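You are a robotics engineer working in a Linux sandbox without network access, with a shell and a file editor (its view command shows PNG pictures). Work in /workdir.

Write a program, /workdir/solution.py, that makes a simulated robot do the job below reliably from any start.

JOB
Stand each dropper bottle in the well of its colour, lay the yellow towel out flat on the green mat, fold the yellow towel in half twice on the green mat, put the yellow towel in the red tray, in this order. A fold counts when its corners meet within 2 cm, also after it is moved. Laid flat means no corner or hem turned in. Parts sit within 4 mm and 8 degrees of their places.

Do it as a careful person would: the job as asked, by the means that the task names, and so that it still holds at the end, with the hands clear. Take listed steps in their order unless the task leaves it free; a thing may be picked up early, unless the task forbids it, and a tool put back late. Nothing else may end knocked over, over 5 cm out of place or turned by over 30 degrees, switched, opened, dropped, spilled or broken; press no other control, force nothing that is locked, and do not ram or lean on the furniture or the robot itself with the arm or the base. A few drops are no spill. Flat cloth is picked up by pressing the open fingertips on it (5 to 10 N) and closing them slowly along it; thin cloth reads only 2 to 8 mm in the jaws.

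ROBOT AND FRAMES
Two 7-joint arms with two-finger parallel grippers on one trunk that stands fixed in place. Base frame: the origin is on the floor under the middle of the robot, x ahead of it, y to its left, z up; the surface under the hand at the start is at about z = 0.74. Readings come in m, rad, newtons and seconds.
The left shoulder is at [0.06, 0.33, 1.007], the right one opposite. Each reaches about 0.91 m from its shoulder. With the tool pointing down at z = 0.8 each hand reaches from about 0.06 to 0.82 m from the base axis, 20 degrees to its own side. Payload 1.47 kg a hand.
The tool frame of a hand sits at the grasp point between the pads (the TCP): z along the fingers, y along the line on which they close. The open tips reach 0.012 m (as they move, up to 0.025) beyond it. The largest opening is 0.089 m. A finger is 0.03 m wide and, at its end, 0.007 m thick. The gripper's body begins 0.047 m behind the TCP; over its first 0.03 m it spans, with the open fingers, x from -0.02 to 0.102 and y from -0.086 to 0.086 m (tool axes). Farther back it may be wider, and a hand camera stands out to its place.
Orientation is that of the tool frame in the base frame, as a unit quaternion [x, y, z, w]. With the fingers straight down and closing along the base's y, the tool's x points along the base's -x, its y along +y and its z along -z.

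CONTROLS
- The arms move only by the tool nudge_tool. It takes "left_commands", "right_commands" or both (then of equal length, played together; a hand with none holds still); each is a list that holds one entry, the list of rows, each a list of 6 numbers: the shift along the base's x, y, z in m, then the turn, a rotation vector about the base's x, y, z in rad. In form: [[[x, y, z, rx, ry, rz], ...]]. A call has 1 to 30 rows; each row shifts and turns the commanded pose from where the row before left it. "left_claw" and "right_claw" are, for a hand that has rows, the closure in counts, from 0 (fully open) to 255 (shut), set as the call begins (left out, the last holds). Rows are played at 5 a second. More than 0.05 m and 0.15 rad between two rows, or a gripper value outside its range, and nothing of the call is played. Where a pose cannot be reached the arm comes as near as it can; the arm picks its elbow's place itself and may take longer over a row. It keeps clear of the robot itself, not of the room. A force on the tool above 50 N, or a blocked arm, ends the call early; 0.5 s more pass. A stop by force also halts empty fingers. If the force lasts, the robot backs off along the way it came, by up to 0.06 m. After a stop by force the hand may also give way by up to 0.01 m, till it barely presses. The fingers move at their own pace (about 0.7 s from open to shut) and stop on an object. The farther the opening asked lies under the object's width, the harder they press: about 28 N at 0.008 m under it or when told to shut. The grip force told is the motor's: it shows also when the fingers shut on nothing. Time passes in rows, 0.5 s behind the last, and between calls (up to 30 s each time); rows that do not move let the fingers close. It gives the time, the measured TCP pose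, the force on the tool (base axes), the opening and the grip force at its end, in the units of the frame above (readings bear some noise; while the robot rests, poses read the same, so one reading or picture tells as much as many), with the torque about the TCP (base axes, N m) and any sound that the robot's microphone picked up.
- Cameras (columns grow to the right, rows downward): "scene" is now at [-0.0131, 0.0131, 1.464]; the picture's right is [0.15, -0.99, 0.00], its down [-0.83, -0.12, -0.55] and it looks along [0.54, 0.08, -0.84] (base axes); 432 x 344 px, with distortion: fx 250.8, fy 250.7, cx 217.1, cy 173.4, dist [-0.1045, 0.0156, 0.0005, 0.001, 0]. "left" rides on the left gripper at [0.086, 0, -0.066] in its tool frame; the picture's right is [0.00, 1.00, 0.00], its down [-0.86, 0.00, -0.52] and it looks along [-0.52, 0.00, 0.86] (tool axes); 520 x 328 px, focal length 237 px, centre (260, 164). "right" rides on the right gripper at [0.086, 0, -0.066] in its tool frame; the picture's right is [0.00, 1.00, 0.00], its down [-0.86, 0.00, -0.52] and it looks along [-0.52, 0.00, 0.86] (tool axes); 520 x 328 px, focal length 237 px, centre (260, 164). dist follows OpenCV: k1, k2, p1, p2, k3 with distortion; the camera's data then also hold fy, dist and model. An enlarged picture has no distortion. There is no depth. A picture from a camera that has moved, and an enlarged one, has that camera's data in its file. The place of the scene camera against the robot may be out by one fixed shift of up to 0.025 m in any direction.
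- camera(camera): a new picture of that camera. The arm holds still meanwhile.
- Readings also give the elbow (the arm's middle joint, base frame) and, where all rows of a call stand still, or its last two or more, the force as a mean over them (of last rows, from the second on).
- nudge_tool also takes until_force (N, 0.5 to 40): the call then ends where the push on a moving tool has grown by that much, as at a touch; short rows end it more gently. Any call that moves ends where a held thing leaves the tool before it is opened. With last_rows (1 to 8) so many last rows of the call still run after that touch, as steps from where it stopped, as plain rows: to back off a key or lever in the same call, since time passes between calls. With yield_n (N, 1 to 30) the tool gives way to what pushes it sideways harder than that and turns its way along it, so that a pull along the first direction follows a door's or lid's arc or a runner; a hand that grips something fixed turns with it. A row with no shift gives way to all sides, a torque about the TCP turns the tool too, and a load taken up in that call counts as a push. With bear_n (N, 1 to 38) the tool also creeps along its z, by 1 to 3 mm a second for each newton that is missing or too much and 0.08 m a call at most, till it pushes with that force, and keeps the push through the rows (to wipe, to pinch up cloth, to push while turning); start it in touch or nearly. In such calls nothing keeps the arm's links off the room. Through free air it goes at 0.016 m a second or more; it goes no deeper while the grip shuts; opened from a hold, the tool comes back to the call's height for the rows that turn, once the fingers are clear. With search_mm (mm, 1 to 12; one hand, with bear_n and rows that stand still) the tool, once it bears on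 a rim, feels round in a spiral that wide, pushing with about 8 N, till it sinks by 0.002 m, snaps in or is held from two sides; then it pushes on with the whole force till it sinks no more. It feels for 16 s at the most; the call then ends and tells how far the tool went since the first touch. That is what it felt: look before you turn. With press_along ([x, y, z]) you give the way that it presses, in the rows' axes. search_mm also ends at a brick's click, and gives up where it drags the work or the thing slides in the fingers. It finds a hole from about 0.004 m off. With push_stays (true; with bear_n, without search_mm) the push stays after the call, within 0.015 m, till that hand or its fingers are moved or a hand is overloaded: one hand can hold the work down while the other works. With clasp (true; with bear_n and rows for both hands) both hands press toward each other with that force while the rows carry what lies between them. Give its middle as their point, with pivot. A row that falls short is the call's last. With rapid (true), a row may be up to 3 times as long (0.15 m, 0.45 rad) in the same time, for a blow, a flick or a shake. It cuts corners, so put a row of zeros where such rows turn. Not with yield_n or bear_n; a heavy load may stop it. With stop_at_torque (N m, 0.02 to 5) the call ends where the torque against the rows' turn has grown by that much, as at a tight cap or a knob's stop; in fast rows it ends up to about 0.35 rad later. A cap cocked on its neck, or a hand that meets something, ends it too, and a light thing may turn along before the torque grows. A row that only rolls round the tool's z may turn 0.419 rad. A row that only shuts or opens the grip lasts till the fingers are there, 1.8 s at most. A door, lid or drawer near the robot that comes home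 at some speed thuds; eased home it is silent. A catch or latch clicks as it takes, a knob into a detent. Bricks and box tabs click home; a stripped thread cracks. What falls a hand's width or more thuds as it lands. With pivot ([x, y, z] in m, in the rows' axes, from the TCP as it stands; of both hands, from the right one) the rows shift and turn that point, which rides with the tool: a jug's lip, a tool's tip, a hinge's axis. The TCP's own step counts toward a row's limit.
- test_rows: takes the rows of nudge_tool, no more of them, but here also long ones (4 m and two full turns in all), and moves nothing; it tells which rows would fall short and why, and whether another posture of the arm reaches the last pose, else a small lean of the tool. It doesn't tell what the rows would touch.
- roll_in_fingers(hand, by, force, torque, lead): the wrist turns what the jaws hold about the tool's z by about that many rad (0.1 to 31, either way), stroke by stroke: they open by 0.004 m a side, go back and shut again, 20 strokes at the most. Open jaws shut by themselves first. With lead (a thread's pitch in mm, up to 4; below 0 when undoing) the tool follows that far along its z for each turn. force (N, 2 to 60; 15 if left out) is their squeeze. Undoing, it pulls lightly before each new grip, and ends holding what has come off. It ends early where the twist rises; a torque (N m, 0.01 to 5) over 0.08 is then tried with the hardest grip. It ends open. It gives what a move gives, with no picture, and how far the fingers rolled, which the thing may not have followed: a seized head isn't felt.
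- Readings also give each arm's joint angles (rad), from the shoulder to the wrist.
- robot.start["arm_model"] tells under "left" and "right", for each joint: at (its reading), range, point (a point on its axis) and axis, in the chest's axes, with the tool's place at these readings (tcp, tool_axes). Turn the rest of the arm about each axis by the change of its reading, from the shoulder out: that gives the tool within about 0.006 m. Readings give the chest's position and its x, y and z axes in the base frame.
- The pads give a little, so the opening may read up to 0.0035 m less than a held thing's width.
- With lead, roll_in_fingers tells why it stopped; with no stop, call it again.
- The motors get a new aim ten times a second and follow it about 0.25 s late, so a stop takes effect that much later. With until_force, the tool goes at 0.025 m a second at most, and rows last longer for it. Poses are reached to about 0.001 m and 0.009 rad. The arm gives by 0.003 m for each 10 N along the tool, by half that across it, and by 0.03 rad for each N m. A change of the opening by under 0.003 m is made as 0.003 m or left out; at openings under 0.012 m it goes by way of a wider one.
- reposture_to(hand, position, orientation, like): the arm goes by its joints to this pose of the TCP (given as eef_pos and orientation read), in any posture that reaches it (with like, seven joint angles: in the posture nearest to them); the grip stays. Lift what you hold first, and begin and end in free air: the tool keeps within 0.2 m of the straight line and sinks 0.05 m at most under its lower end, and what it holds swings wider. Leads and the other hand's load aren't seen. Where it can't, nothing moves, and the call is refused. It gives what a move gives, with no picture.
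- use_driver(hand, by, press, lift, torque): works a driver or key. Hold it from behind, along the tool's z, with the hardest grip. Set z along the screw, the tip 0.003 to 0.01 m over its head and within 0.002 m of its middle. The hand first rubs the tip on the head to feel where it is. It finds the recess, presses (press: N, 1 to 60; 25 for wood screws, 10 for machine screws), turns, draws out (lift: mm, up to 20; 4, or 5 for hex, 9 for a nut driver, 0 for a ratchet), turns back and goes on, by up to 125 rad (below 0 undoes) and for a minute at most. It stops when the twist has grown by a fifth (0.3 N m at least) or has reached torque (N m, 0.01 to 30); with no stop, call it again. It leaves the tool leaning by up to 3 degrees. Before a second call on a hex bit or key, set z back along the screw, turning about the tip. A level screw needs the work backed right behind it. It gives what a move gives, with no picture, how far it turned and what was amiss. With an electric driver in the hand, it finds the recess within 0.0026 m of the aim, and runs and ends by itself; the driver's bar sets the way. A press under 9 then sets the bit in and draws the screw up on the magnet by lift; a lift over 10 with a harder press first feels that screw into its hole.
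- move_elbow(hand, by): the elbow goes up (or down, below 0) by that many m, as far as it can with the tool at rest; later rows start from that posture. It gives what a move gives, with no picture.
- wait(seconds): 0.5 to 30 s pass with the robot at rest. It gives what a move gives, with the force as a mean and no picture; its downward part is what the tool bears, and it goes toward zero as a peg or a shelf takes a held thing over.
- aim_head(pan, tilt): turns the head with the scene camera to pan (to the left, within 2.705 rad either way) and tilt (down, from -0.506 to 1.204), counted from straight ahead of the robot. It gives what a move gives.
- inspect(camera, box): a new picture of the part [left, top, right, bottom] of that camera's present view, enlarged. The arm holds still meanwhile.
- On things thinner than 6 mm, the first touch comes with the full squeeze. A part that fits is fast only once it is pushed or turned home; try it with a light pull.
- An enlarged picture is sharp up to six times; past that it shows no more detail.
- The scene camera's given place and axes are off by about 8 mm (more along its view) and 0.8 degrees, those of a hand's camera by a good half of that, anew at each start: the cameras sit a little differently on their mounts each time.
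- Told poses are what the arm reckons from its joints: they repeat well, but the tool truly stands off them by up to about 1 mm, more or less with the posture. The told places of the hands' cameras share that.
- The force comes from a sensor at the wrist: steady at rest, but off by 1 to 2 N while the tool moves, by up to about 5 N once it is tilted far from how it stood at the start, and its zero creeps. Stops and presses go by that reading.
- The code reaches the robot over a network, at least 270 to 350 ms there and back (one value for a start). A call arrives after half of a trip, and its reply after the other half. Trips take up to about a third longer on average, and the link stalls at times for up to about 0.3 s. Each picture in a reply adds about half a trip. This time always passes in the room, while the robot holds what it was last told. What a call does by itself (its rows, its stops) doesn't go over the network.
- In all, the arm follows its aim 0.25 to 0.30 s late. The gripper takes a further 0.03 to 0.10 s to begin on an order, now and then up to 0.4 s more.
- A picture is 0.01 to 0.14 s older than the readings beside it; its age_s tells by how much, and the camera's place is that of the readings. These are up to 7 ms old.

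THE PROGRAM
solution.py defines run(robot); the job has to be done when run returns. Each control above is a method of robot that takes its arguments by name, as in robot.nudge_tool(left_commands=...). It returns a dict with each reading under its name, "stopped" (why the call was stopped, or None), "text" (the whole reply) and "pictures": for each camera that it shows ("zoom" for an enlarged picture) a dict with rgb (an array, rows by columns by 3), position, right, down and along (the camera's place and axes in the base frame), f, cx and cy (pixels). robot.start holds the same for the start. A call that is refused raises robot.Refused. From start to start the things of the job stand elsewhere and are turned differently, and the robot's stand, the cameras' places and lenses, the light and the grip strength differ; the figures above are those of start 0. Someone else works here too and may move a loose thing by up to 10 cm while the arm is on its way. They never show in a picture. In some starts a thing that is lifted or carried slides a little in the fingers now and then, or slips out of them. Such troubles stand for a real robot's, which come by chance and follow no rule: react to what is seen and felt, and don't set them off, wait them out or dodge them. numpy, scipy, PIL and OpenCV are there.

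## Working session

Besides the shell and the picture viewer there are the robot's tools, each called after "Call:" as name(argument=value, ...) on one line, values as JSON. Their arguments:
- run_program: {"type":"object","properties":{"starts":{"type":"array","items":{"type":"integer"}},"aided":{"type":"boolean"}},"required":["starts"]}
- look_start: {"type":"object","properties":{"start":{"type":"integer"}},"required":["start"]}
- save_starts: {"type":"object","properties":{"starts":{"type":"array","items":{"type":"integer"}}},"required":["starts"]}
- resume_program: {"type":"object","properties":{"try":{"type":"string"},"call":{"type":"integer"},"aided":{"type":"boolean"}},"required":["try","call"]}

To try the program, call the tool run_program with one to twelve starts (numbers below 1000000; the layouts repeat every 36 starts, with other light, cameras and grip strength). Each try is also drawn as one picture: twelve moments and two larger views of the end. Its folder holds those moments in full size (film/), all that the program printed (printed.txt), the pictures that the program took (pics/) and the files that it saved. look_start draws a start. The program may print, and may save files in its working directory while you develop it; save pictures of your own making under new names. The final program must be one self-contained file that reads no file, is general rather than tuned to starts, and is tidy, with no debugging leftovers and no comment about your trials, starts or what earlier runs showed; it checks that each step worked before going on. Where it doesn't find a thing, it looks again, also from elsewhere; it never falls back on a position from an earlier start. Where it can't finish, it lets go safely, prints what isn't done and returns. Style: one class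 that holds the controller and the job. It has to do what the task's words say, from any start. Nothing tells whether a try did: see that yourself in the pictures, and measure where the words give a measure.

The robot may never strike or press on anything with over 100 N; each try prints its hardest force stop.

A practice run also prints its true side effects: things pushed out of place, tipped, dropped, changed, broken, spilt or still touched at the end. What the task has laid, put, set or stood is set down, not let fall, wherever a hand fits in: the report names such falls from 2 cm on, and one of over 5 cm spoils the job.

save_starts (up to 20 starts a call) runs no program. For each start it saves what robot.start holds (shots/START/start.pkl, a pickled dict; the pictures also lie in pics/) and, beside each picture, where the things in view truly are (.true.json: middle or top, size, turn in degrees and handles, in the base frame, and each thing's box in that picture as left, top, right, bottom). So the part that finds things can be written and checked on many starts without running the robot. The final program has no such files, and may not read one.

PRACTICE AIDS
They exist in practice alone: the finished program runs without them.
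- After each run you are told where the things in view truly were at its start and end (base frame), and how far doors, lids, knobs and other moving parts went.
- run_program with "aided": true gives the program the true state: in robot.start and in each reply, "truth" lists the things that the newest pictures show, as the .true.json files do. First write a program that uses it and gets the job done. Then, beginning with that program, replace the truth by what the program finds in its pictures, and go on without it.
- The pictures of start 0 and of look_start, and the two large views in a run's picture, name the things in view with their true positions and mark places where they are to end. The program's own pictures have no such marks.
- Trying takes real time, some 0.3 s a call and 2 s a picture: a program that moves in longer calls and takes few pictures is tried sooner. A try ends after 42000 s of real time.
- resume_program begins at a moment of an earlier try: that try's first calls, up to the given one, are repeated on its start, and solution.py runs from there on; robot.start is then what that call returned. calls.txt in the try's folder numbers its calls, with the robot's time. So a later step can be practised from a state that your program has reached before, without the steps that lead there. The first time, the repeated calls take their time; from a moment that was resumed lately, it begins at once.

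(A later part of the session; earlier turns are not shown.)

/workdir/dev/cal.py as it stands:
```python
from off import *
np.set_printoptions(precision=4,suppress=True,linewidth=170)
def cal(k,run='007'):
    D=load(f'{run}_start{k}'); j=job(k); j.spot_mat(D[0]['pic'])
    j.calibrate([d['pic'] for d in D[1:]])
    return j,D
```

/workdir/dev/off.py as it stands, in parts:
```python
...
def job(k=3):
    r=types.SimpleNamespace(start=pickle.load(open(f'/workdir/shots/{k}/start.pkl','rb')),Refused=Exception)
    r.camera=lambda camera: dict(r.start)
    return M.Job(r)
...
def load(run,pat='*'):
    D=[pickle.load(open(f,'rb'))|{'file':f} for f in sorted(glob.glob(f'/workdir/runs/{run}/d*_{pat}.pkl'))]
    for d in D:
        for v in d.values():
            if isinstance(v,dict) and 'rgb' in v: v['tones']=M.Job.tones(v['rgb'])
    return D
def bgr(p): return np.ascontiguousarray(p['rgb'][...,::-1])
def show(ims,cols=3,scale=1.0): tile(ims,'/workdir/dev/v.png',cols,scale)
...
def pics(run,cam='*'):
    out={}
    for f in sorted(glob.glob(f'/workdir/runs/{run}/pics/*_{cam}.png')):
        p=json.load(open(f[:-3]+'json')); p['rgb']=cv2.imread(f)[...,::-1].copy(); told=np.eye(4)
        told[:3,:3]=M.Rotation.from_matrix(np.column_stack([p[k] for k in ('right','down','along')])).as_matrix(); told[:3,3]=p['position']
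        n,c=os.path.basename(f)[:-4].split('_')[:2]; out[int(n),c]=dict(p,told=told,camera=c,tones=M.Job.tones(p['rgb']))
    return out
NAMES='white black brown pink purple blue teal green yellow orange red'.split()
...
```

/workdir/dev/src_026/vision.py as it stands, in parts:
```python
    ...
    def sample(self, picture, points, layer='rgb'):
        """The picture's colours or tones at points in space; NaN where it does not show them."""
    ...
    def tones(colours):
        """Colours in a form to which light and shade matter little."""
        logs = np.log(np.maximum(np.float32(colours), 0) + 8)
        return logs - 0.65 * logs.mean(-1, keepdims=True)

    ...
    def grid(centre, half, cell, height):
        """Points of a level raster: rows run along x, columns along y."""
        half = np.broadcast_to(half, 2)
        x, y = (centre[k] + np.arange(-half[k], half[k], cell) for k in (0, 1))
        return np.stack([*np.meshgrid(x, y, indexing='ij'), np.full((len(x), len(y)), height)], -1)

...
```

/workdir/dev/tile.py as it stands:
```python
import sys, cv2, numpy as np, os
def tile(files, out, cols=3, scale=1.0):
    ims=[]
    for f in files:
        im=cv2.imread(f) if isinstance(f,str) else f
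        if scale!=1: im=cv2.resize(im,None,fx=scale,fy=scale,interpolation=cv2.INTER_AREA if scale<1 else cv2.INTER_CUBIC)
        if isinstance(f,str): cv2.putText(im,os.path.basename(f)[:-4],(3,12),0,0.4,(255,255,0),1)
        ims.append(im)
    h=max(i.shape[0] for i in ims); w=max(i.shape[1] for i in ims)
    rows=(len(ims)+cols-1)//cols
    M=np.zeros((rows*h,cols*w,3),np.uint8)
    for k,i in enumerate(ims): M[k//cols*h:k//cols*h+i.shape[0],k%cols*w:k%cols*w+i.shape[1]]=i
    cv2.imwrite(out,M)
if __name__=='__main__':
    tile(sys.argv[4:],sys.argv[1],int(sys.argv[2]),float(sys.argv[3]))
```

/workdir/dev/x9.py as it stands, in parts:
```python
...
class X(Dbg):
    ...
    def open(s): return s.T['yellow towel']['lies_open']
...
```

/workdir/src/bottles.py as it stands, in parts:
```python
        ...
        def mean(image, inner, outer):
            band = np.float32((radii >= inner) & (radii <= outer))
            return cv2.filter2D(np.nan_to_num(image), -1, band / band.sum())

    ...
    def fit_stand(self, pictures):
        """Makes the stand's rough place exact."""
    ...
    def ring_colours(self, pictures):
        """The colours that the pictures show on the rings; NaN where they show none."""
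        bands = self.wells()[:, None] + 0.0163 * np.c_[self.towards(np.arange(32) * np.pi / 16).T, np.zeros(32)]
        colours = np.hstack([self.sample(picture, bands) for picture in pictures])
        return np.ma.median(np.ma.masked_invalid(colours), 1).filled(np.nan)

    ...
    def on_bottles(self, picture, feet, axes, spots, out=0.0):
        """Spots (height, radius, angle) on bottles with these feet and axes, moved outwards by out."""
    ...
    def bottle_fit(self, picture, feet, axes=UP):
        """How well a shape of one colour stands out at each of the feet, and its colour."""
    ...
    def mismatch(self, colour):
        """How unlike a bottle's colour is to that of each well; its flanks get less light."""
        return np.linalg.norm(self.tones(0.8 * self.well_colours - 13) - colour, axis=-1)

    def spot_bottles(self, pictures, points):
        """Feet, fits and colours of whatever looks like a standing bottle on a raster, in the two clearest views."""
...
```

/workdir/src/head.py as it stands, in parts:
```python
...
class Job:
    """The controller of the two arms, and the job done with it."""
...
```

```bash
cd /workdir && cut -c1-260 runs/023_start6/log.txt; for d in runs/025*; do echo $d; cut -c1-260 $d/log.txt; done; cut -c1-260 runs/016_start6/log.txt; ls runs/023_start6 runs/016_start6 | head -60
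```

```text
[5 t=300 r=10] seen area 0.0451
    towel [[0.623, 0.272, 0.744], [0.623, -0.023, 0.754], [0.622, -0.023, 0.744], [0.62, 0.275, 0.744]] open 0.51 top 0.755 
[14 t=329 r=132] pinched ['right'] {'right': (1, 0.8)} | r [0.49, 0.125, 0.7725] F[0.4, -1.0, 9.0] w0.0041
    towel [[0.611, 0.27, 0.745], [0.61, -0.022, 0.756], [0.611, -0.022, 0.745], [0.609, 0.274, 0.744]] open 0.48 top 0.762 
[17 t=334 r=188] ridge | l [0.5614, 0.1233, 0.8006] F[-0.5, 0.3, 0.3] w0.07 | r [0.4376, 0.125, 0.8219] F[0.7, 0.9, -0.6] w0.0037
    towel [[0.581, 0.232, 0.745], [0.578, 0.017, 0.757], [0.58, 0.015, 0.745], [0.581, 0.236, 0.744]] open 0.4 top 0.809 
[18 t=336 r=212] taken | l [0.5613, 0.1236, 0.8005] F[-0.8, 0.3, 0.0] w0.0041 | r [0.4376, 0.125, 0.822] F[0.7, 1.0, -0.6] w0.0037
    towel [[0.581, 0.231, 0.745], [0.578, 0.017, 0.756], [0.58, 0.015, 0.744], [0.58, 0.235, 0.744]] open 0.39 top 0.809 
[19 t=339 r=254] up | l [0.6113, 0.2539, 0.9112] F[-0.6, 0.1, -0.3] w0.0041 | r [0.4873, 0.2547, 0.932] F[0.7, 1.3, -0.2] w0.0037
    towel [[0.609, 0.27, 0.763], [0.607, 0.242, 0.763], [0.61, 0.263, 0.754], [0.604, 0.27, 0.754]] open 0.07 top 0.919 
[21 t=343 r=307] laid | l [0.6106, -0.0041, 0.7869] F[-1.0, 0.8, 0.3] w0.0041 | r [0.4861, -0.0046, 0.8086] F[1.2, 0.9, -0.5] w0.0037
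    towel [[0.629, 0.107, 0.747], [0.628, 0.097, 0.743], [0.626, 0.11, 0.744], [0.625, 0.114, 0.748]] open 0.23 top 0.796 
   (24 nudge_tool) left hand out of reach, approached as far as the arm can: row 4 (row 4: the arm is stretched; short by 0.014 m and 0.0 rad)
[31 t=359 r=372] seen area 0.0236
    towel [[0.629, 0.108, 0.747], [0.628, 0.097, 0.743], [0.626, 0.11, 0.744], [0.625, 0.115, 0.747]] open 0.27 top 0.767 
[36 t=368 r=405] pressed | l [0.3302, 0.2999, 1.0805] F[-0.5, 0.4, 0.4] w0.0299 | r [0.5517, -0.0064, 0.7694] F[-0.9, -0.5, 2.8] w0.0425
    towel [[0.632, 0.104, 0.747], [0.628, 0.097, 0.743], [0.626, 0.11, 0.744], [0.626, 0.114, 0.748]] open 0.26 top 0.77 
[42 t=376 r=487] rolled | l [0.33, 0.2998, 1.0806] F[-0.6, 0.3, 0.6] w0.0299 | r [0.5549, 0.0049, 0.7709] F[0.5, -2.4, 11.1] w0.0031
    towel [[0.635, 0.096, 0.745], [0.628, 0.097, 0.743], [0.626, 0.111, 0.744], [0.626, 0.115, 0.747]] open 0.23 top 0.777 
[44 t=381 r=553] over tray | l [0.3302, 0.2999, 1.0805] F[-0.5, 0.2, 0.3] w0.0299 | r [0.7908, -0.1259, 0.8834] F[0.8, 0.5, -0.5] w0.0024
    towel [[0.875, -0.094, 0.776], [0.879, -0.09, 0.771], [0.858, -0.078, 0.777], [0.819, -0.062, 0.745]] open 0.13 top 0.884 
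[46 t=383 r=586] laid | l [0.3301, 0.2999, 1.0805] F[-0.4, 0.1, 0.3] w0.0299 | r [0.8062, -0.2377, 0.7908] F[0.6, 0.5, 0.5] w0.0024
    towel [[0.88, -0.139, 0.746], [0.877, -0.099, 0.745], [0.857, -0.098, 0.766], [0.811, -0.098, 0.774]] open 0.25 top 0.793 
    towel [[0.884, -0.142, 0.745], [0.876, -0.099, 0.745], [0.857, -0.098, 0.766], [0.812, -0.098, 0.77]] open 0.27 top 0.773 
runs/025_start6
variant 1 cwd /workdir/runs/025_start6 wall 1798686009
[5 t=362 r=9] seen area 0.0236
    towel [[0.629, 0.108, 0.747], [0.628, 0.097, 0.743], [0.626, 0.11, 0.744], [0.625, 0.115, 0.747]] open 0.27 top 0.767 
[8 t=370 r=39] pressed T[-0.25, 0.16, -0.09] | r [0.5513, -0.0298, 0.7686] F[-4.8, -2.8, 10.3] w0.0432
[13 t=377 r=113] shut | l [0.3298, 0.3, 1.0806] F[-0.4, 0.2, 0.2] w0.0299 | r [0.5556, -0.0133, 0.7706] F[0.3, -3.8, 10.5] w0.0082
    towel [[0.63, 0.112, 0.747], [0.628, 0.102, 0.743], [0.626, 0.115, 0.744], [0.625, 0.119, 0.747]] open 0.25 top 0.769 
[15 t=380 r=141] lifted | l [0.33, 0.3, 1.0805] F[-0.5, 0.2, 0.4] w0.0299 | r [0.5471, -0.0377, 0.8044] F[0.0, 0.0, -0.1] w0.0048
    towel [[0.631, 0.068, 0.747], [0.627, 0.068, 0.743], [0.626, 0.076, 0.744], [0.627, 0.075, 0.748]] open 0.22 top 0.796 
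[17 t=383 r=195] rim | l [0.3301, 0.3001, 1.0806] F[-0.4, 0.1, 0.5] w0.0299 | r [0.798, -0.1629, 0.8313] F[0.3, 0.8, -0.3] w0.0044
    towel [[0.895, -0.064, 0.751], [0.889, -0.064, 0.741], [0.889, -0.058, 0.741], [0.891, -0.057, 0.746]] open 0.2 top 0.841 
[19 t=387 r=245] laid | l [0.3299, 0.3001, 1.0806] F[-0.5, 0.2, 0.4] w0.0299 | r [0.8109, -0.2759, 0.7832] F[-0.3, 0.5, 2.2] w0.0048
    towel [[0.906, -0.162, 0.75], [0.902, -0.159, 0.745], [0.901, -0.153, 0.746], [0.903, -0.155, 0.75]] open 0.24 top 0.795 
    towel [[0.906, -0.162, 0.75], [0.902, -0.159, 0.745], [0.901, -0.153, 0.746], [0.903, -0.155, 0.75]] open 0.27 top 0.759 
{'name': 'red tray', 'centre': [0.812, -0.208, 0.754], 'size': [0.216, 0.216, 0.028], 'yaw': -84.0, 'tilt': 0, 'foot_top_z': [0.74, 0.768], 'top': [0.812, -0.208, 0.744]}
wall 1798686302
[5 t=260 r=13] seen area 0.0873
    towel [[0.764, 0.265, 0.743], [0.781, -0.03, 0.745], [0.496, -0.042, 0.748], [0.474, 0.249, 0.743]] open 0.98 top 0.753 
[10 t=279 r=147] pinched ['right', 'left'] {'right': (4, 0.1), 'left': (4, 0.1)} | r [0.6432, -0.0181, 0.7684] F[-2.2, -0.3, 9.7] w0.0031 | l [0.6234, 0.2413, 0.7691] F[-2.7, -0.2, 8.2] w0.0031
    towel [[0.75, 0.266, 0.743], [0.771, -0.028, 0.746], [0.513, -0.044, 0.746], [0.493, 0.253, 0.743]] open 0.89 top 0.76 
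[11 t=282 r=190] up | l [0.6588, 0.2569, 0.9106] F[-0.6, 0.1, 0.0] w0.0027 | r [0.658, -0.0096, 0.9094] F[-0.4, 0.0, 0.3] w0.0027
    towel [[0.664, 0.271, 0.753], [0.671, -0.023, 0.755], [0.645, -0.019, 0.753], [0.655, 0.274, 0.754]] open 0.08 top 0.899 
[13 t=286 r=239] laid | l [0.4919, 0.2558, 0.7749] F[-0.5, 0.0, 0.4] w0.0027 | r [0.4913, -0.007, 0.7747] F[0.3, 0.0, 0.3] w0.0027
    towel [[0.623, 0.272, 0.744], [0.623, -0.023, 0.755], [0.622, -0.023, 0.745], [0.62, 0.275, 0.744]] open 0.48 top 0.764 
[21 t=298 r=301] seen area 0.0451
    towel [[0.623, 0.272, 0.744], [0.623, -0.023, 0.754], [0.622, -0.023, 0.744], [0.62, 0.275, 0.744]] open 0.51 top 0.755 
[29 t=323 r=459] pinched ['right', 'left'] {'right': (2, 1.3), 'left': (0, 0.3)} | r [0.486, 0.1322, 0.7719] F[0.5, 2.2, 8.6] w0.0044 | l [0.6161, 0.1263, 0.7699] F[0.1, -1.7, 8.0] w0.0031
    towel [[0.626, 0.255, 0.743], [0.622, -0.007, 0.753], [0.617, -0.016, 0.745], [0.617, 0.269, 0.745]] open 0.47 top 0.762 
[30 t=326 r=509] up | l [0.6107, 0.2563, 0.9103] F[-0.7, 0.1, 0.1] w0.0027 | r [0.4822, 0.2511, 0.9129] F[1.0, 1.2, -0.3] w0.0041
    towel [[0.621, 0.274, 0.753], [0.617, 0.228, 0.753], [0.582, 0.202, 0.743], [0.568, 0.208, 0.743]] open 0.11 top 0.899 
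[32 t=330 r=568] laid | l [0.6132, 0.0865, 0.7741] F[-0.5, 0.4, 0.3] w0.0027 | r [0.4835, 0.0873, 0.7792] F[0.9, 1.2, 0.2] w0.0041
    towel [[0.624, 0.219, 0.745], [0.618, 0.22, 0.743], [0.579, 0.201, 0.743], [0.567, 0.208, 0.743]] open 0.26 top 0.779 
[42 t=347 r=638] seen area 0.0247
    towel [[0.624, 0.219, 0.745], [0.618, 0.22, 0.743], [0.579, 0.201, 0.743], [0.567, 0.208, 0.743]] open 0.29 top 0.775 
[49 t=366 r=792] pinched ['right'] {'right': (15, 0.7)} | r [0.5559, 0.0885, 0.7698] F[-2.4, -0.5, 10.0] w0.0061
    towel [[0.624, 0.209, 0.748], [0.619, 0.22, 0.743], [0.579, 0.201, 0.743], [0.567, 0.208, 0.743]] open 0.26 top 0.778 
[50 t=371 r=867] over tray | l [0.3296, 0.3004, 1.0796] F[-0.5, 0.2, 0.4] w0.0221 | r [0.8387, -0.208, 0.9141] F[0.6, 0.6, -0.2] w0.0024
    towel [[0.852, -0.249, 0.802], [0.797, -0.244, 0.745], [0.731, -0.098, 0.787], [0.887, -0.153, 0.749]] open 0.29 top 0.917 
[52 t=374 r=902] laid | l [0.3297, 0.3003, 1.0796] F[-0.5, 0.2, 0.3] w0.0221 | r [0.7519, -0.2146, 0.7806] F[0.6, -0.4, 3.6] w0.0024
    towel [[0.802, -0.27, 0.747], [0.797, -0.246, 0.745], [0.733, -0.1, 0.787], [0.888, -0.153, 0.745]] open 0.26 top 0.806 
    towel [[0.807, -0.27, 0.746], [0.803, -0.246, 0.745], [0.734, -0.101, 0.787], [0.888, -0.153, 0.745]] open 0.28 top 0.813 
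runs/016_start6:
calls.txt
d001_towel.pkl
d002_grip.pkl
d003_towel.pkl
d004_grip.pkl
d005_towel.pkl
d006_grip.pkl
d007_grip.pkl
d008_grip.pkl
film
film.png
log.txt
pics
printed.txt
solution.py

runs/023_start6:
calls.txt
d001_towel.pkl
d002_grip.pkl
d003_towel.pkl
d004_grip.pkl
d005_grip.pkl
d006_grip.pkl
d007_grip.pkl
d008_grip.pkl
film
film.png
log.txt
pics
printed.txt
solution.py
```

```bash
cd /workdir/dev && cat > t.py <<'E'
from off import *
P=pics('027_start21','left'); print(list(P)[:60])
ks=[k for k in P][-60:]
import glob
print(sorted(glob.glob('/workdir/runs/027_start21/d*'))[10:20])
E
python3 t.py; ls ../runs/027_start21/pics | wc -l; sed -n '88,110p' ../runs/027_start21/calls.txt; grep "^(9[0-3]," ../runs/027_start21/joints.txt | cut -c1-250; cat tb.py tz.py
```

```text
[(0, 'left'), (1, 'left'), (23, 'left'), (26, 'left'), (30, 'left'), (32, 'left'), (35, 'left'), (38, 'left'), (45, 'left'), (48, 'left'), (51, 'left'), (54, 'left'), (56, 'left'), (115, 'left'), (124, 'left'), (126, 'left'), (129, 'left'), (135, 'left'), (144, 'left'), (146, 'left'), (150, 'left'), (152, 'left'), (155, 'left'), (160, 'left'), (169, 'left'), (171, 'left'), (175, 'left'), (177, 'left'), (179, 'left'), (185, 'left'), (194, 'left'), (196, 'left'), (199, 'left'), (205, 'left'), (213, 'left'), (216, 'left'), (219, 'left'), (221, 'left'), (223, 'left'), (229, 'left'), (237, 'left'), (240, 'left'), (243, 'left'), (248, 'left'), (257, 'left'), (259, 'left'), (262, 'left'), (264, 'left'), (267, 'left'), (272, 'left'), (281, 'left'), (283, 'left'), (286, 'left'), (288, 'left'), (290, 'left'), (296, 'left'), (304, 'left'), (306, 'left'), (310, 'left'), (315, 'left')]
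['/workdir/runs/027_start21/d011_zoom.pkl', '/workdir/runs/027_start21/d012_zoom.pkl', '/workdir/runs/027_start21/d013_fail.pkl', '/workdir/runs/027_start21/d014_zoom.pkl', '/workdir/runs/027_start21/d015_zoom.pkl', '/workdir/runs/027_start21/d016_zoom.pkl', '/workdir/runs/027_start21/d017_fail.pkl', '/workdir/runs/027_start21/d018_zoom.pkl', '/workdir/runs/027_start21/d019_zoom.pkl', '/workdir/runs/027_start21/d020_zoom.pkl']
216
88 153.6 s nudge_tool
89 153.9 s inspect
90 156.1 s nudge_tool
91 157.3 s nudge_tool
92 159.4 s nudge_tool
93 159.8 s camera
94 161.0 s nudge_tool
95 163.1 s nudge_tool
96 163.4 s inspect
97 166.4 s nudge_tool
98 166.8 s inspect
99 168.9 s reposture_to
100 170.0 s nudge_tool
101 170.3 s camera
102 173.1 s nudge_tool
103 173.4 s camera
104 176.4 s reposture_to
105 177.5 s nudge_tool
106 177.9 s camera
107 181.3 s nudge_tool
108 181.7 s inspect
109 183.8 s nudge_tool
110 185.0 s nudge_tool
(90, 'nudge_tool', [-2.318, -0.867, 2.04, 1.754, 0.871, 1.098, -0.581], [0.237, -0.726, -0.326, 2.295, -0.211, 1.546, -0.005], [0.6264, 0.3573, 0.8193], [1.0, 0.0, -0.001, 0.001], 0.193, 5, None)
(91, 'nudge_tool', [-2.318, -0.867, 2.04, 1.754, 0.873, 1.098, -0.581], [0.237, -0.726, -0.326, 2.295, -0.211, 1.546, -0.005], [0.6264, 0.3573, 0.8192], [1.0, -0.001, -0.001, 0.001], 0.193, 1, None)
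(92, 'nudge_tool', [-2.3, -0.78, 1.958, 1.569, 0.737, 1.299, -0.438], [0.237, -0.726, -0.326, 2.295, -0.211, 1.546, -0.005], [0.6463, 0.3344, 0.9193], [1.0, 0.003, 0.001, -0.004], 0.18, 8, None)
from cal import *
import time
for k in (5,18,23):
    j,D=cal(k); T=D[-1]['truth']; j.wall_y=j.mat[1]+.475
    S=[d['pic'] for d in D if 'stand' in d['file']]; B=[d['pic'] for d in D if 'bottles' in d['file']]
    t=time.time(); ok=j.find_stand(S[:2]); print(k,ok,j.stand,j.stand_yaw,T['bottle stand']['centre'],round(time.time()-t,1))
    t=time.time(); F=j.spot_bottles(S[:1]+B[:2],j.mat+[0.05,0.28],[0.3,0.2]); print(round(time.time()-t,1))
    N={n.split()[0]:np.array(v['centre']) for n,v in T.items() if 'dropper' in n}
    names='white black brown pink purple blue teal green yellow orange red'.split()
    for f,fit,c in F[:14]:
        n=min(N,key=lambda n:np.linalg.norm(N[n][:2]-f[:2])); d=j.mismatch(c); o=np.argsort(d)
        print(f'  {n:7s} err {(f[:2]-N[n][:2])*1000} fit {fit:.2f} -> {names[o[0]]} {d[o[0]]:.2f} {names[o[1]]} {d[o[1]]:.2f}')
    m=j.match_bottles(F,list(range(11))); print({names[w]:round(1000*np.linalg.norm(f[:2]-N[names[w]][:2]),1) for w,f in m.items()})
    for p in (D[-1]['pic'],D[-1]['zoom']):
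        f=np.array([*N['red' if k!=23 else 'pink'][:2],j.table_z]); feet=j.grid(f,0.004,0.0002,j.table_z).reshape(-1,3)
        fit=j.edge_fit(p,feet,M.UP,M.BOTTLE_OUTLINE); c=j.bottle_fit(p,feet)[0]; print('   close',fit.max().round(2),(feet[fit.argmax()]-f)[:2]*1000,c.max().round(2),(feet[c.argmax()]-f)[:2]*1000)
from off import *
import re
NAMES='white black brown pink purple blue teal green yellow orange red'.split()
def cases(tag='026',starts=(5,8,18,23)):
    out=[]
    for k in starts:
        D={d['n']:d for d in load(f'{tag}_start{k}','zoom')}
        for l in open(f'/workdir/runs/{tag}_start{k}/log.txt'):
            m=re.match(r'\[(\d+) .*\] aim (\w+) err',l)
            if m:
                d=D[int(m[1])]; j=job(k%36); j.mount=d['mount']; j.mat=d['mat']
                out.append((j,d['pic'],np.array([*d['truth'][m[2]+' dropper bottle']['centre'][:2],0.74]),f'{k} {m[2]}'))
    return out
if __name__=='__main__':
    ims=[]
    for j,p,f,name in cases():
        im=bgr(p).copy()
        for h,r in ((0,.0125),(.046,.0125),(.052,.009),(.064,.0086),(.066,.0037),(.077,.0028)):
            a=np.arange(24)*np.pi/12; P=j.project(p,f+np.c_[r*np.cos(a),r*np.sin(a),np.full(24,h)])
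            for q in P: cv2.circle(im,tuple(int(round(v)) for v in q),0,(0,255,0),-1)
        c=j.project(p,f+[0,0,.04]).astype(int); im=cv2.copyMakeBorder(im,100,100,100,100,0)[c[1]:c[1]+200,c[0]+10:c[0]+190]
        im=cv2.resize(im,None,fx=1.6,fy=1.6); cv2.putText(im,name,(3,14),0,.5,(255,255,255)); ims.append(im)
    show(ims,5,1)
```

```bash
cd /workdir/dev && cat > t.py <<'E'
from off import *
P=pics('027_start21','left'); Q=pics('027_start13','left'); print([k[0] for k in Q])
ims=[bgr(P[k,'left']) for k in (115,124,126,129,135,152)]
ks=[k for k in Q][-10:]
ims+=[bgr(Q[k]) for k in ks[:9]]
show(ims,3,1.1)
E
python3 t.py
```

```text
[0, 1, 23, 26, 28, 32, 35, 37, 45, 47, 50, 52, 56, 59, 61, 64, 66, 208, 223, 226, 230, 233, 235, 238, 241, 243, 245, 247, 273, 286, 289, 291, 295, 298, 300, 302, 304, 306, 317, 330, 332, 334, 337, 340, 343, 345, 347, 349, 351, 361, 373, 377, 379, 381, 383, 386, 388, 390, 392, 395, 421, 423, 425, 428, 430, 433, 436, 438, 440, 442, 448, 451, 453, 455, 457, 461, 463, 465, 467, 469, 475, 478, 480, 483, 485, 488, 490, 492, 494, 496, 502, 505, 508, 510, 512, 515, 517, 519, 521, 523, 529, 532, 535, 537, 539, 542, 544, 546, 548, 550]
```

View /workdir/dev/v.png

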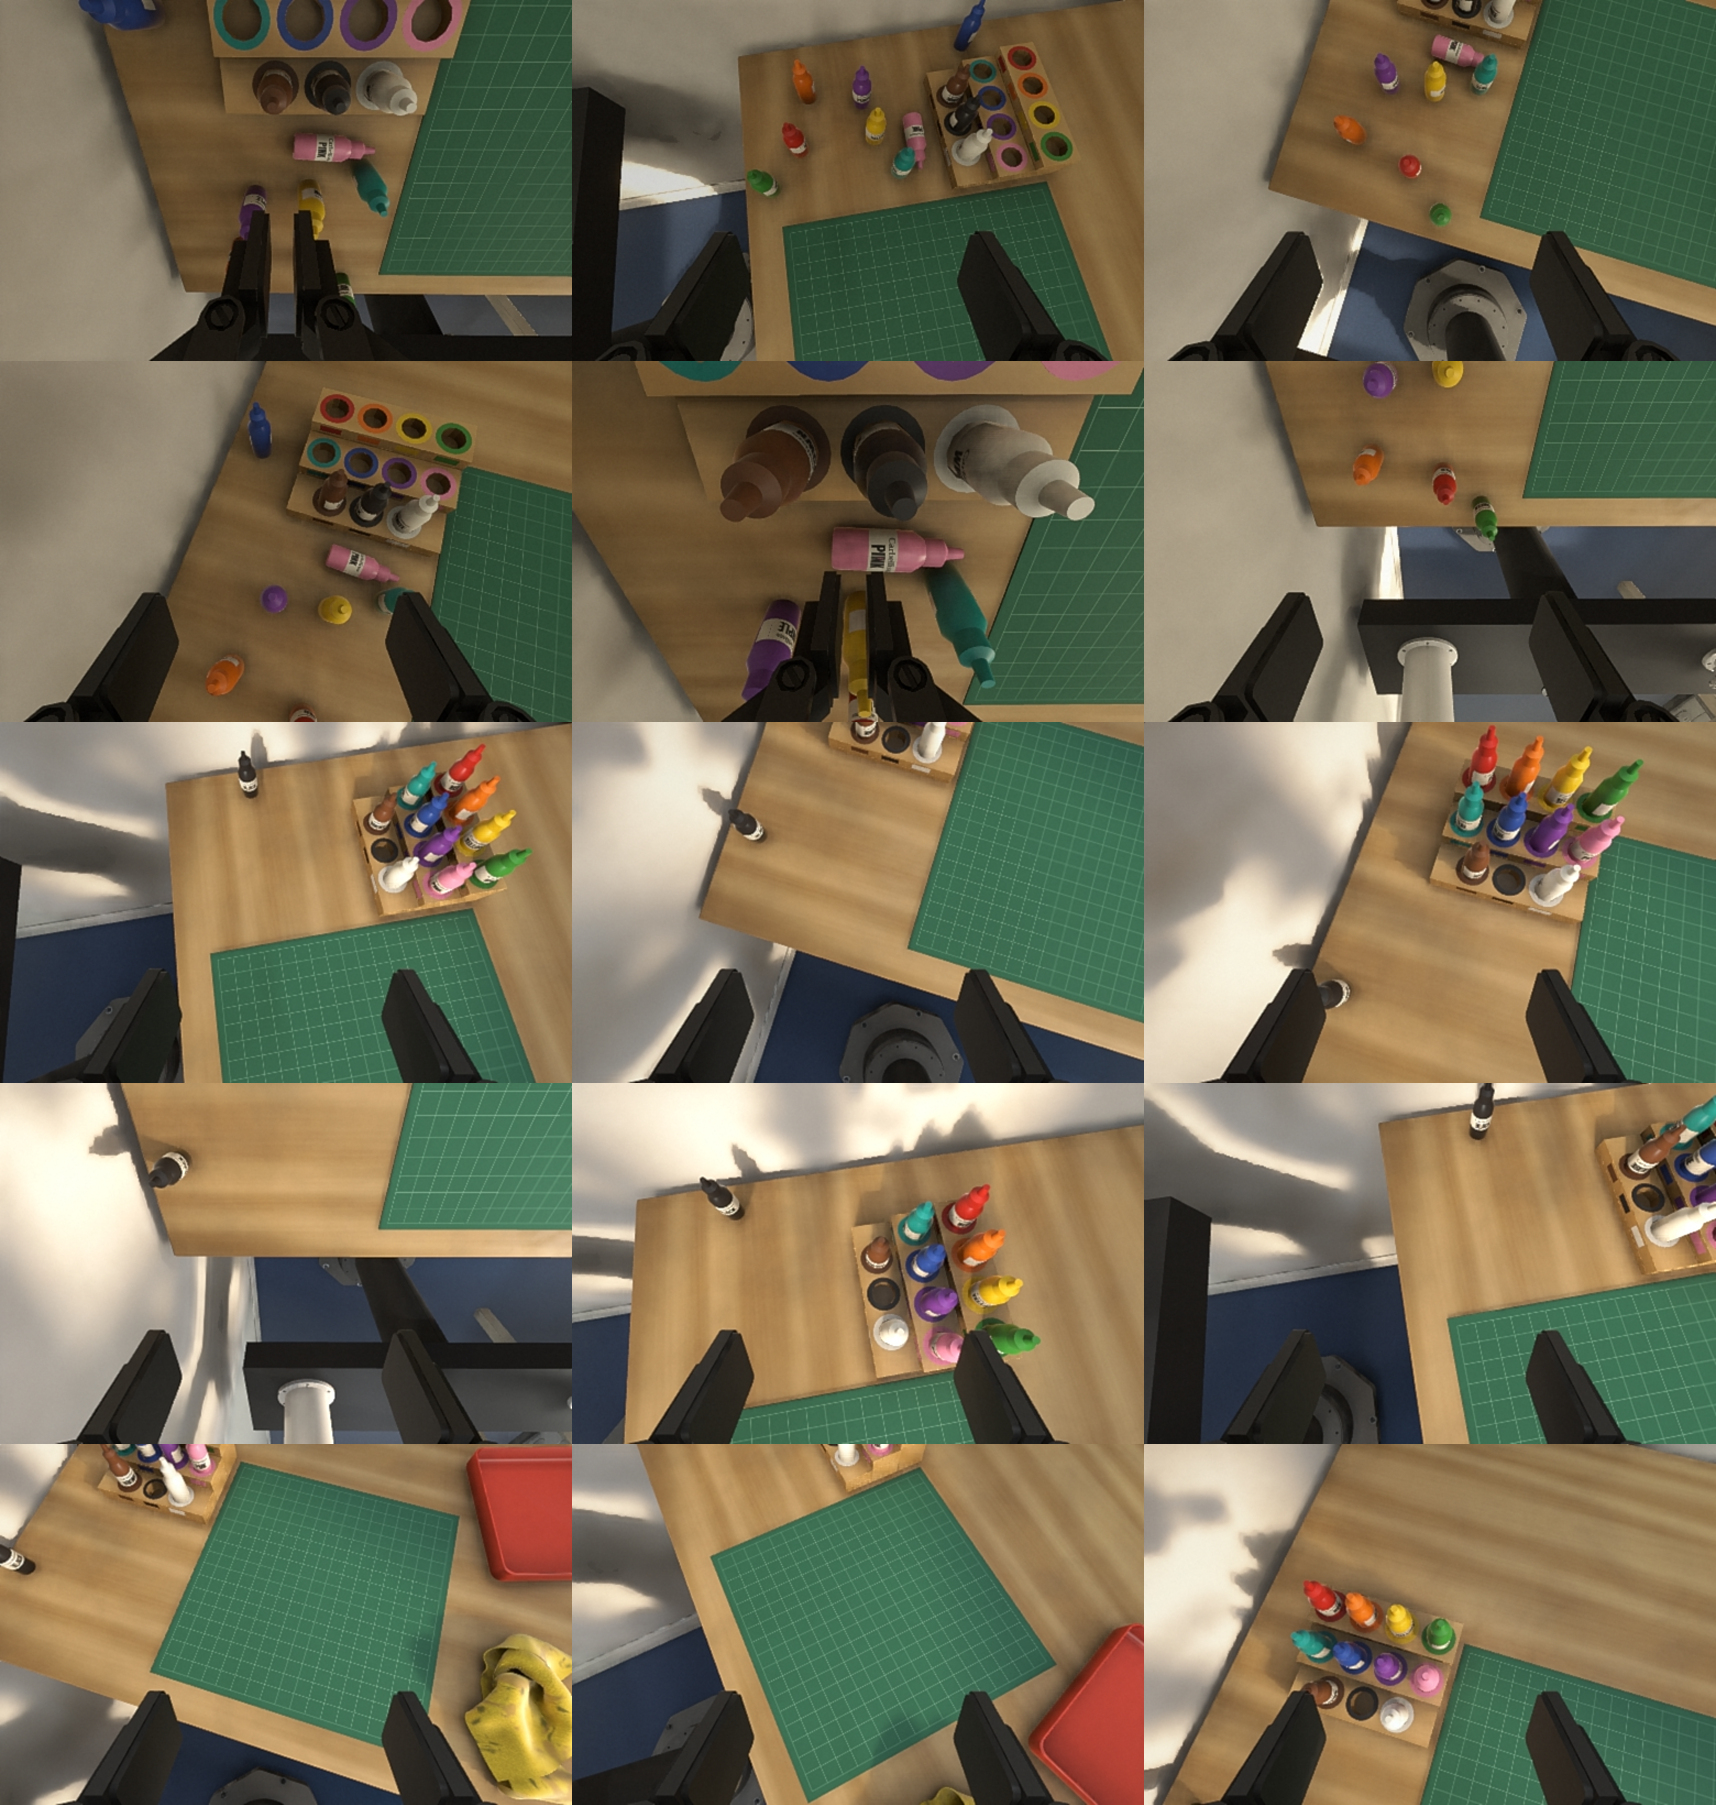

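```bash
cd /workdir/dev && cat > tc.py <<'E'
from off import *
def setup(run):
    k=int(run.split('start')[1])%36; j=job(k); D=load(run,'zoom'); d=D[0]; j.mount=d['mount']; j.mat=d['mat']; j.mat_size=np.array([.36,.36]); j.mat_yaw=0
    j.wall_y=j.mat[1]+.475; j.front_x=j.mat[0]-.228
    j.stand=np.array([*(np.round(j.mat/0.005)*0.005+[.12,.275]),.74]); j.stand_yaw=0.
    Z=[d['pic'] for d in D[:2]]; j.fit_stand(Z); j.well_colours=j.ring_colours(Z)
    P=pics(run,'left'); zn=sorted(int(os.path.basename(f).split('_')[0]) for f in glob.glob(f'/workdir/runs/{run}/pics/*zoom*.png'))
    S=[p for (n,c),p in P.items() if zn[1]<n<zn[2]]
    T=D[2]['truth']
    return j,S,T,Z
RUNS=['027_start13','027_start18','027_start21','027_start5','026_start8','026_start23']
if __name__=='__main__':
    out=[]
    for run in RUNS:
        j,S,T,Z=setup(run); print(run,len(S))
        for w,n in enumerate(NAMES):
            f=np.array([*T[n+' dropper bottle']['centre'][:2],.74]); feet=j.grid(f,0.003,0.001,.74).reshape(-1,3)
            fit,col=map(np.array,zip(*(j.bottle_fit(p,feet) for p in S))); b=np.sort(fit,0)[-2:].sum(0).argmax(); cl=np.argsort(-fit[:,b])[:2]
            c=np.nan_to_num(col[cl,b]).mean(0); m=j.mismatch(c); o=np.argsort(m)
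            logs=c+0.65/0.35*c.mean(); rgb=np.exp(logs)-8
            out.append((run,w,j.well_colours.copy(),c,fit[cl,b].mean()))
            if m[w]>0.22 or o[0]!=w or fit[cl,b].mean()<0.35 or w<3: print(f"  {n:7s} fit {fit[cl,b].mean():.2f} own {m[w]:.2f} best {NAMES[o[0]]} {m[o[0]]:.2f} {NAMES[o[1]]} {m[o[1]]:.2f} ring {j.well_colours[w].round()} bottle {rgb.round()}")
    pickle.dump(out,open('/tmp/cols.pkl','wb'))
E
python3 tc.py
```

```text
027_start13 9
  white   fit 0.50 own 0.22 best white 0.22 pink 0.49 ring [219. 208. 190.] bottle [241. 226. 199.]
  black   fit 0.18 own 0.33 best black 0.33 brown 0.50 ring [48. 46. 44.] bottle [53. 46. 40.]
  brown   fit 0.21 own 0.26 best brown 0.26 pink 0.58 ring [96. 62. 42.] bottle [99. 61. 37.]
  pink    fit 0.38 own 0.31 best white 0.27 pink 0.31 ring [216. 131. 153.] bottle [246. 166. 179.]
  purple  fit 0.32 own 0.19 best purple 0.19 pink 0.41 ring [111.  65. 129.] bottle [108.  56. 116.]
  blue    fit 0.55 own 0.39 best blue 0.39 teal 0.67 ring [ 53.  71. 129.] bottle [ 64.  93. 169.]
  teal    fit 0.53 own 0.34 best teal 0.34 blue 0.68 ring [ 46. 127. 116.] bottle [ 50. 139. 120.]
  green   fit 0.28 own 0.25 best green 0.25 white 0.70 ring [ 67. 123.  59.] bottle [ 68. 126.  49.]
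  red     fit 0.45 own 0.23 best red 0.23 orange 0.52 ring [165.  49.  40.] bottle [149.  43.  28.]
027_start18 3
  white   fit 0.31 own 0.14 best white 0.14 pink 0.41 ring [170. 171. 167.] bottle [160. 155. 148.]
  black   fit 0.32 own 0.22 best black 0.22 brown 0.27 ring [44. 45. 45.] bottle [30. 26. 22.]
  brown   fit 0.23 own 0.19 best brown 0.19 orange 0.54 ring [73. 52. 42.] bottle [64. 42. 27.]
  teal    fit 0.33 own 0.12 best teal 0.12 blue 0.54 ring [ 40. 101. 101.] bottle [23. 70. 66.]
  green   fit 0.32 own 0.17 best green 0.17 white 0.71 ring [ 63. 113.  63.] bottle [49. 98. 40.]
  orange  fit 0.34 own 0.12 best orange 0.12 yellow 0.38 ring [166.  90.  43.] bottle [131.  64.  20.]
027_start21 5
  white   fit 0.48 own 0.20 best white 0.20 pink 0.49 ring [166. 157. 135.] bottle [171. 159. 133.]
  black   fit 0.35 own 0.23 best black 0.23 brown 0.45 ring [41. 38. 33.] bottle [34. 29. 21.]
  brown   fit 0.30 own 0.16 best brown 0.16 black 0.62 ring [71. 47. 31.] bottle [60. 35. 17.]
  purple  fit 0.48 own 0.29 best purple 0.29 pink 0.39 ring [81. 50. 87.] bottle [89. 49. 92.]
  blue    fit 0.45 own 0.27 best blue 0.27 teal 0.63 ring [44. 54. 88.] bottle [39. 53. 92.]
  teal    fit 0.43 own 0.33 best teal 0.33 blue 0.61 ring [37. 93. 80.] bottle [36. 86. 70.]
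  green   fit 0.24 own 0.10 best green 0.10 black 0.69 ring [58. 99. 45.] bottle [40. 72. 25.]
  red     fit 0.41 own 0.25 best red 0.25 orange 0.57 ring [129.  39.  30.] bottle [117.  33.  19.]
027_start5 3
  white   fit 0.33 own 0.07 best white 0.07 pink 0.31 ring [225. 221. 215.] bottle [164. 159. 144.]
  black   fit 0.31 own 0.20 best black 0.20 brown 0.32 ring [58. 58. 58.] bottle [36. 30. 25.]
  brown   fit 0.23 own 0.07 best brown 0.07 black 0.52 ring [96. 68. 53.] bottle [68. 46. 29.]
  pink    fit 0.32 own 0.05 best pink 0.05 white 0.32 ring [225. 147. 178.] bottle [179. 111. 130.]
  purple  fit 0.30 own 0.15 best purple 0.15 pink 0.47 ring [120.  79. 153.] bottle [77. 45. 85.]
  teal    fit 0.21 own 0.12 best teal 0.12 blue 0.54 ring [ 52. 134. 130.] bottle [34. 96. 89.]
  green   fit 0.31 own 0.16 best green 0.16 black 0.58 ring [ 81. 145.  78.] bottle [52. 87. 39.]
  yellow  fit 0.44 own 0.28 best yellow 0.28 orange 0.47 ring [223. 189.  62.] bottle [159. 128.  23.]
  orange  fit 0.35 own 0.22 best orange 0.22 yellow 0.41 ring [219. 121.  56.] bottle [156.  77.  21.]
  red     fit 0.29 own 0.10 best red 0.10 orange 0.48 ring [173.  61.  55.] bottle [125.  38.  27.]
026_start8 3
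  white   fit 0.35 own 0.09 best white 0.09 pink 0.38 ring [211. 202. 186.] bottle [183. 171. 153.]
  black   fit 0.31 own 0.11 best black 0.11 brown 0.36 ring [58. 56. 53.] bottle [39. 32. 28.]
  brown   fit 0.36 own 0.15 best brown 0.15 orange 0.54 ring [97. 67. 49.] bottle [85. 55. 32.]
  pink    fit 0.31 own 0.07 best pink 0.07 white 0.36 ring [212. 130. 153.] bottle [179. 102. 117.]
  green   fit 0.34 own 0.09 best green 0.09 black 0.67 ring [ 82. 136.  69.] bottle [ 58. 104.  42.]
  yellow  fit 0.28 own 0.23 best yellow 0.23 orange 0.41 ring [218. 178.  57.] bottle [164. 127.  23.]
  orange  fit 0.18 own 1.48 best black 1.09 brown 1.10 ring [214. 117.  51.] bottle [ 4.  1. -3.]
026_start23 3
  white   fit 0.40 own 0.15 best white 0.15 pink 0.41 ring [176. 169. 152.] bottle [168. 159. 143.]
  black   fit 0.33 own 0.13 best black 0.13 brown 0.36 ring [47. 44. 40.] bottle [33. 29. 22.]
  brown   fit 0.43 own 0.16 best brown 0.16 orange 0.56 ring [76. 52. 37.] bottle [65. 41. 22.]
  pink    fit 0.27 own 0.09 best pink 0.09 white 0.34 ring [174. 111. 125.] bottle [150.  86.  99.]
  teal    fit 0.34 own 0.24 best teal 0.24 blue 0.52 ring [41. 99. 90.] bottle [34. 81. 73.]
  green   fit 0.32 own 0.11 best green 0.11 black 0.68 ring [ 66. 114.  57.] bottle [43. 81. 30.]
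```

```bash
cd /workdir/dev && cat > t.py <<'E'
from tc import *
import time
UP=M.UP
def variant(name):
    def bottle_fit(self,picture,feet,axes=UP):
        inner,outer=(self.sample(picture,self.on_bottles(picture,feet,axes,M.BOTTLE_OUTLINE,out),'tones') for out in (-0.0045 if 'd' not in name else -0.0035,0.003))
        core=self.sample(picture,self.on_bottles(picture,feet,axes,[(0.04,0.0125,0),(0.047,0.012,0),(0.057,0.0086,0)]),'tones')
        colours=np.median(core,1) if 'c' in name else (np.median(np.concatenate([inner,core],1),1))
        within,without=(np.linalg.norm(v-colours[:,None],axis=-1) for v in (inner,outer))
        parts=np.nan_to_num((without-within)/(without+within+0.15)).reshape(len(feet),4,-1).mean(2)
        f=(parts.mean(1)+parts.min(1))/2
        if 'm' in name: f=(3*parts.mean(1)+parts.min(1))/4
        return f,colours
    return bottle_fit
def mismatch(self,colour):
    gains=np.linspace(0.65,1.25,7)[:,None,None]
    return (np.linalg.norm(self.tones(gains*(self.well_colours-12))-colour,axis=-1)+0.2*np.abs(gains[:,0]-0.9)).min(0)
DATA=[setup(r) for r in RUNS]
M.Job.mismatch=mismatch
for name in ('c','a','ad','am'):
    M.Job.bottle_fit=variant(name); rows=[]; fp=[]
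    t=time.time()
    for (j,S,T,Z),run in zip(DATA,RUNS):
        S=[{k:v for k,v in p.items() if k!='fits'} for p in S[:4]]
        pts=j.grid(j.mat+[0.05,0.27],[0.33,0.2],0.003,.74); F=j.spot_bottles(S,pts)
        N=np.array([T[n+' dropper bottle']['centre'][:2] for n in NAMES]); got=set()
        for f,fit,c in F:
            d=np.linalg.norm(N-f[:2],axis=1); w=d.argmin(); m=j.mismatch(c)
            if d[w]<0.011: got.add(w); rows.append((fit-m[w],fit,m[w],np.delete(m,w).min()-m[w],run[4:]+NAMES[w]))
            else: fp.append((fit-m.min(),fit,run[4:]+NAMES[m.argmin()]))
        for w in set(range(11))-got: rows.append((-1,0,0,0,run[4:]+NAMES[w]))
    R=np.array([r[:4] for r in rows]); print(name,'mean',R.mean(0),round(time.time()-t))
    print('  worst',[(r[4],round(r[0],2),round(r[1],2)) for r in sorted(rows)[:6]]); print('  colour margin',[(r[4],round(r[3],2)) for r in sorted(rows,key=lambda r:r[3])[:6]])
    print('  false',len(fp),[(r[2],round(r[0],2),round(r[1],2)) for r in sorted(fp)[::-1][:5]])
E
python3 t.py 2>&1 | sed 's/np.float[0-9]*(\([^)]*\))/\1/g'
```

```text
c mean [0.2022 0.3555 0.123  0.3196] 3
  worst [('start13black', -1, 0), ('start8orange', -1, 0), ('start8yellow', -0.02, 0.27), ('start5orange', 0.05, 0.35), ('start5black', 0.07, 0.3), ('start5brown', 0.08, 0.23)]
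  colour margin [('start13black', 0), ('start8orange', 0), ('start18black', 0.04), ('start5black', 0.06), ('start8yellow', 0.14), ('start5orange', 0.16)]
  false 68 [('start13black', 0.08, 0.25), ('start18white', 0.03, 0.32), ('start8white', -0.02, 0.27), ('start8brown', -0.03, 0.21), ('start5brown', -0.03, 0.15)]
a mean [0.2153 0.3761 0.1457 0.2623] 4
  worst [('start8orange', -1, 0), ('start5teal', -0.17, 0.21), ('start21teal', -0.06, 0.3), ('start13black', -0.03, 0.26), ('start18teal', 0.06, 0.41), ('start8black', 0.06, 0.27)]
  colour margin [('start8orange', 0), ('start18black', 0.01), ('start5black', 0.04), ('start5teal', 0.04), ('start13black', 0.06), ('start8black', 0.07)]
  false 67 [('start18white', 0.03, 0.33), ('start13black', 0.01, 0.24), ('start8white', -0.03, 0.27), ('start8brown', -0.03, 0.23), ('start23white', -0.04, 0.25)]
ad mean [0.1601 0.3415 0.1662 0.2275] 5
  worst [('start8orange', -1, 0), ('start5teal', -0.3, 0.15), ('start21teal', -0.12, 0.29), ('start18teal', -0.05, 0.36), ('start13black', -0.03, 0.27), ('start5purple', -0.0, 0.27)]
  colour margin [('start18black', -0.1), ('start5teal', -0.07), ('start8orange', 0), ('start18teal', 0.01), ('start13black', 0.03), ('start5black', 0.04)]
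  false 67 [('start18white', 0.01, 0.3), ('start8brown', -0.04, 0.22), ('start8white', -0.04, 0.25), ('start13black', -0.06, 0.21), ('start5brown', -0.06, 0.19)]
am mean [0.2507 0.4064 0.1406 0.2705] 5
  worst [('start8orange', -1, 0), ('start5teal', -0.12, 0.27), ('start21teal', -0.01, 0.33), ('start13black', -0.01, 0.28), ('start5black', 0.11, 0.34), ('start13brown', 0.12, 0.3)]
  colour margin [('start8orange', 0), ('start18black', 0.01), ('start5black', 0.04), ('start5teal', 0.04), ('start13black', 0.06), ('start13red', 0.1)]
  false 67 [('start18white', 0.05, 0.35), ('start8brown', 0.02, 0.28), ('start13black', 0.02, 0.27), ('start23white', -0.01, 0.28), ('start13brown', -0.01, 0.31)]
```

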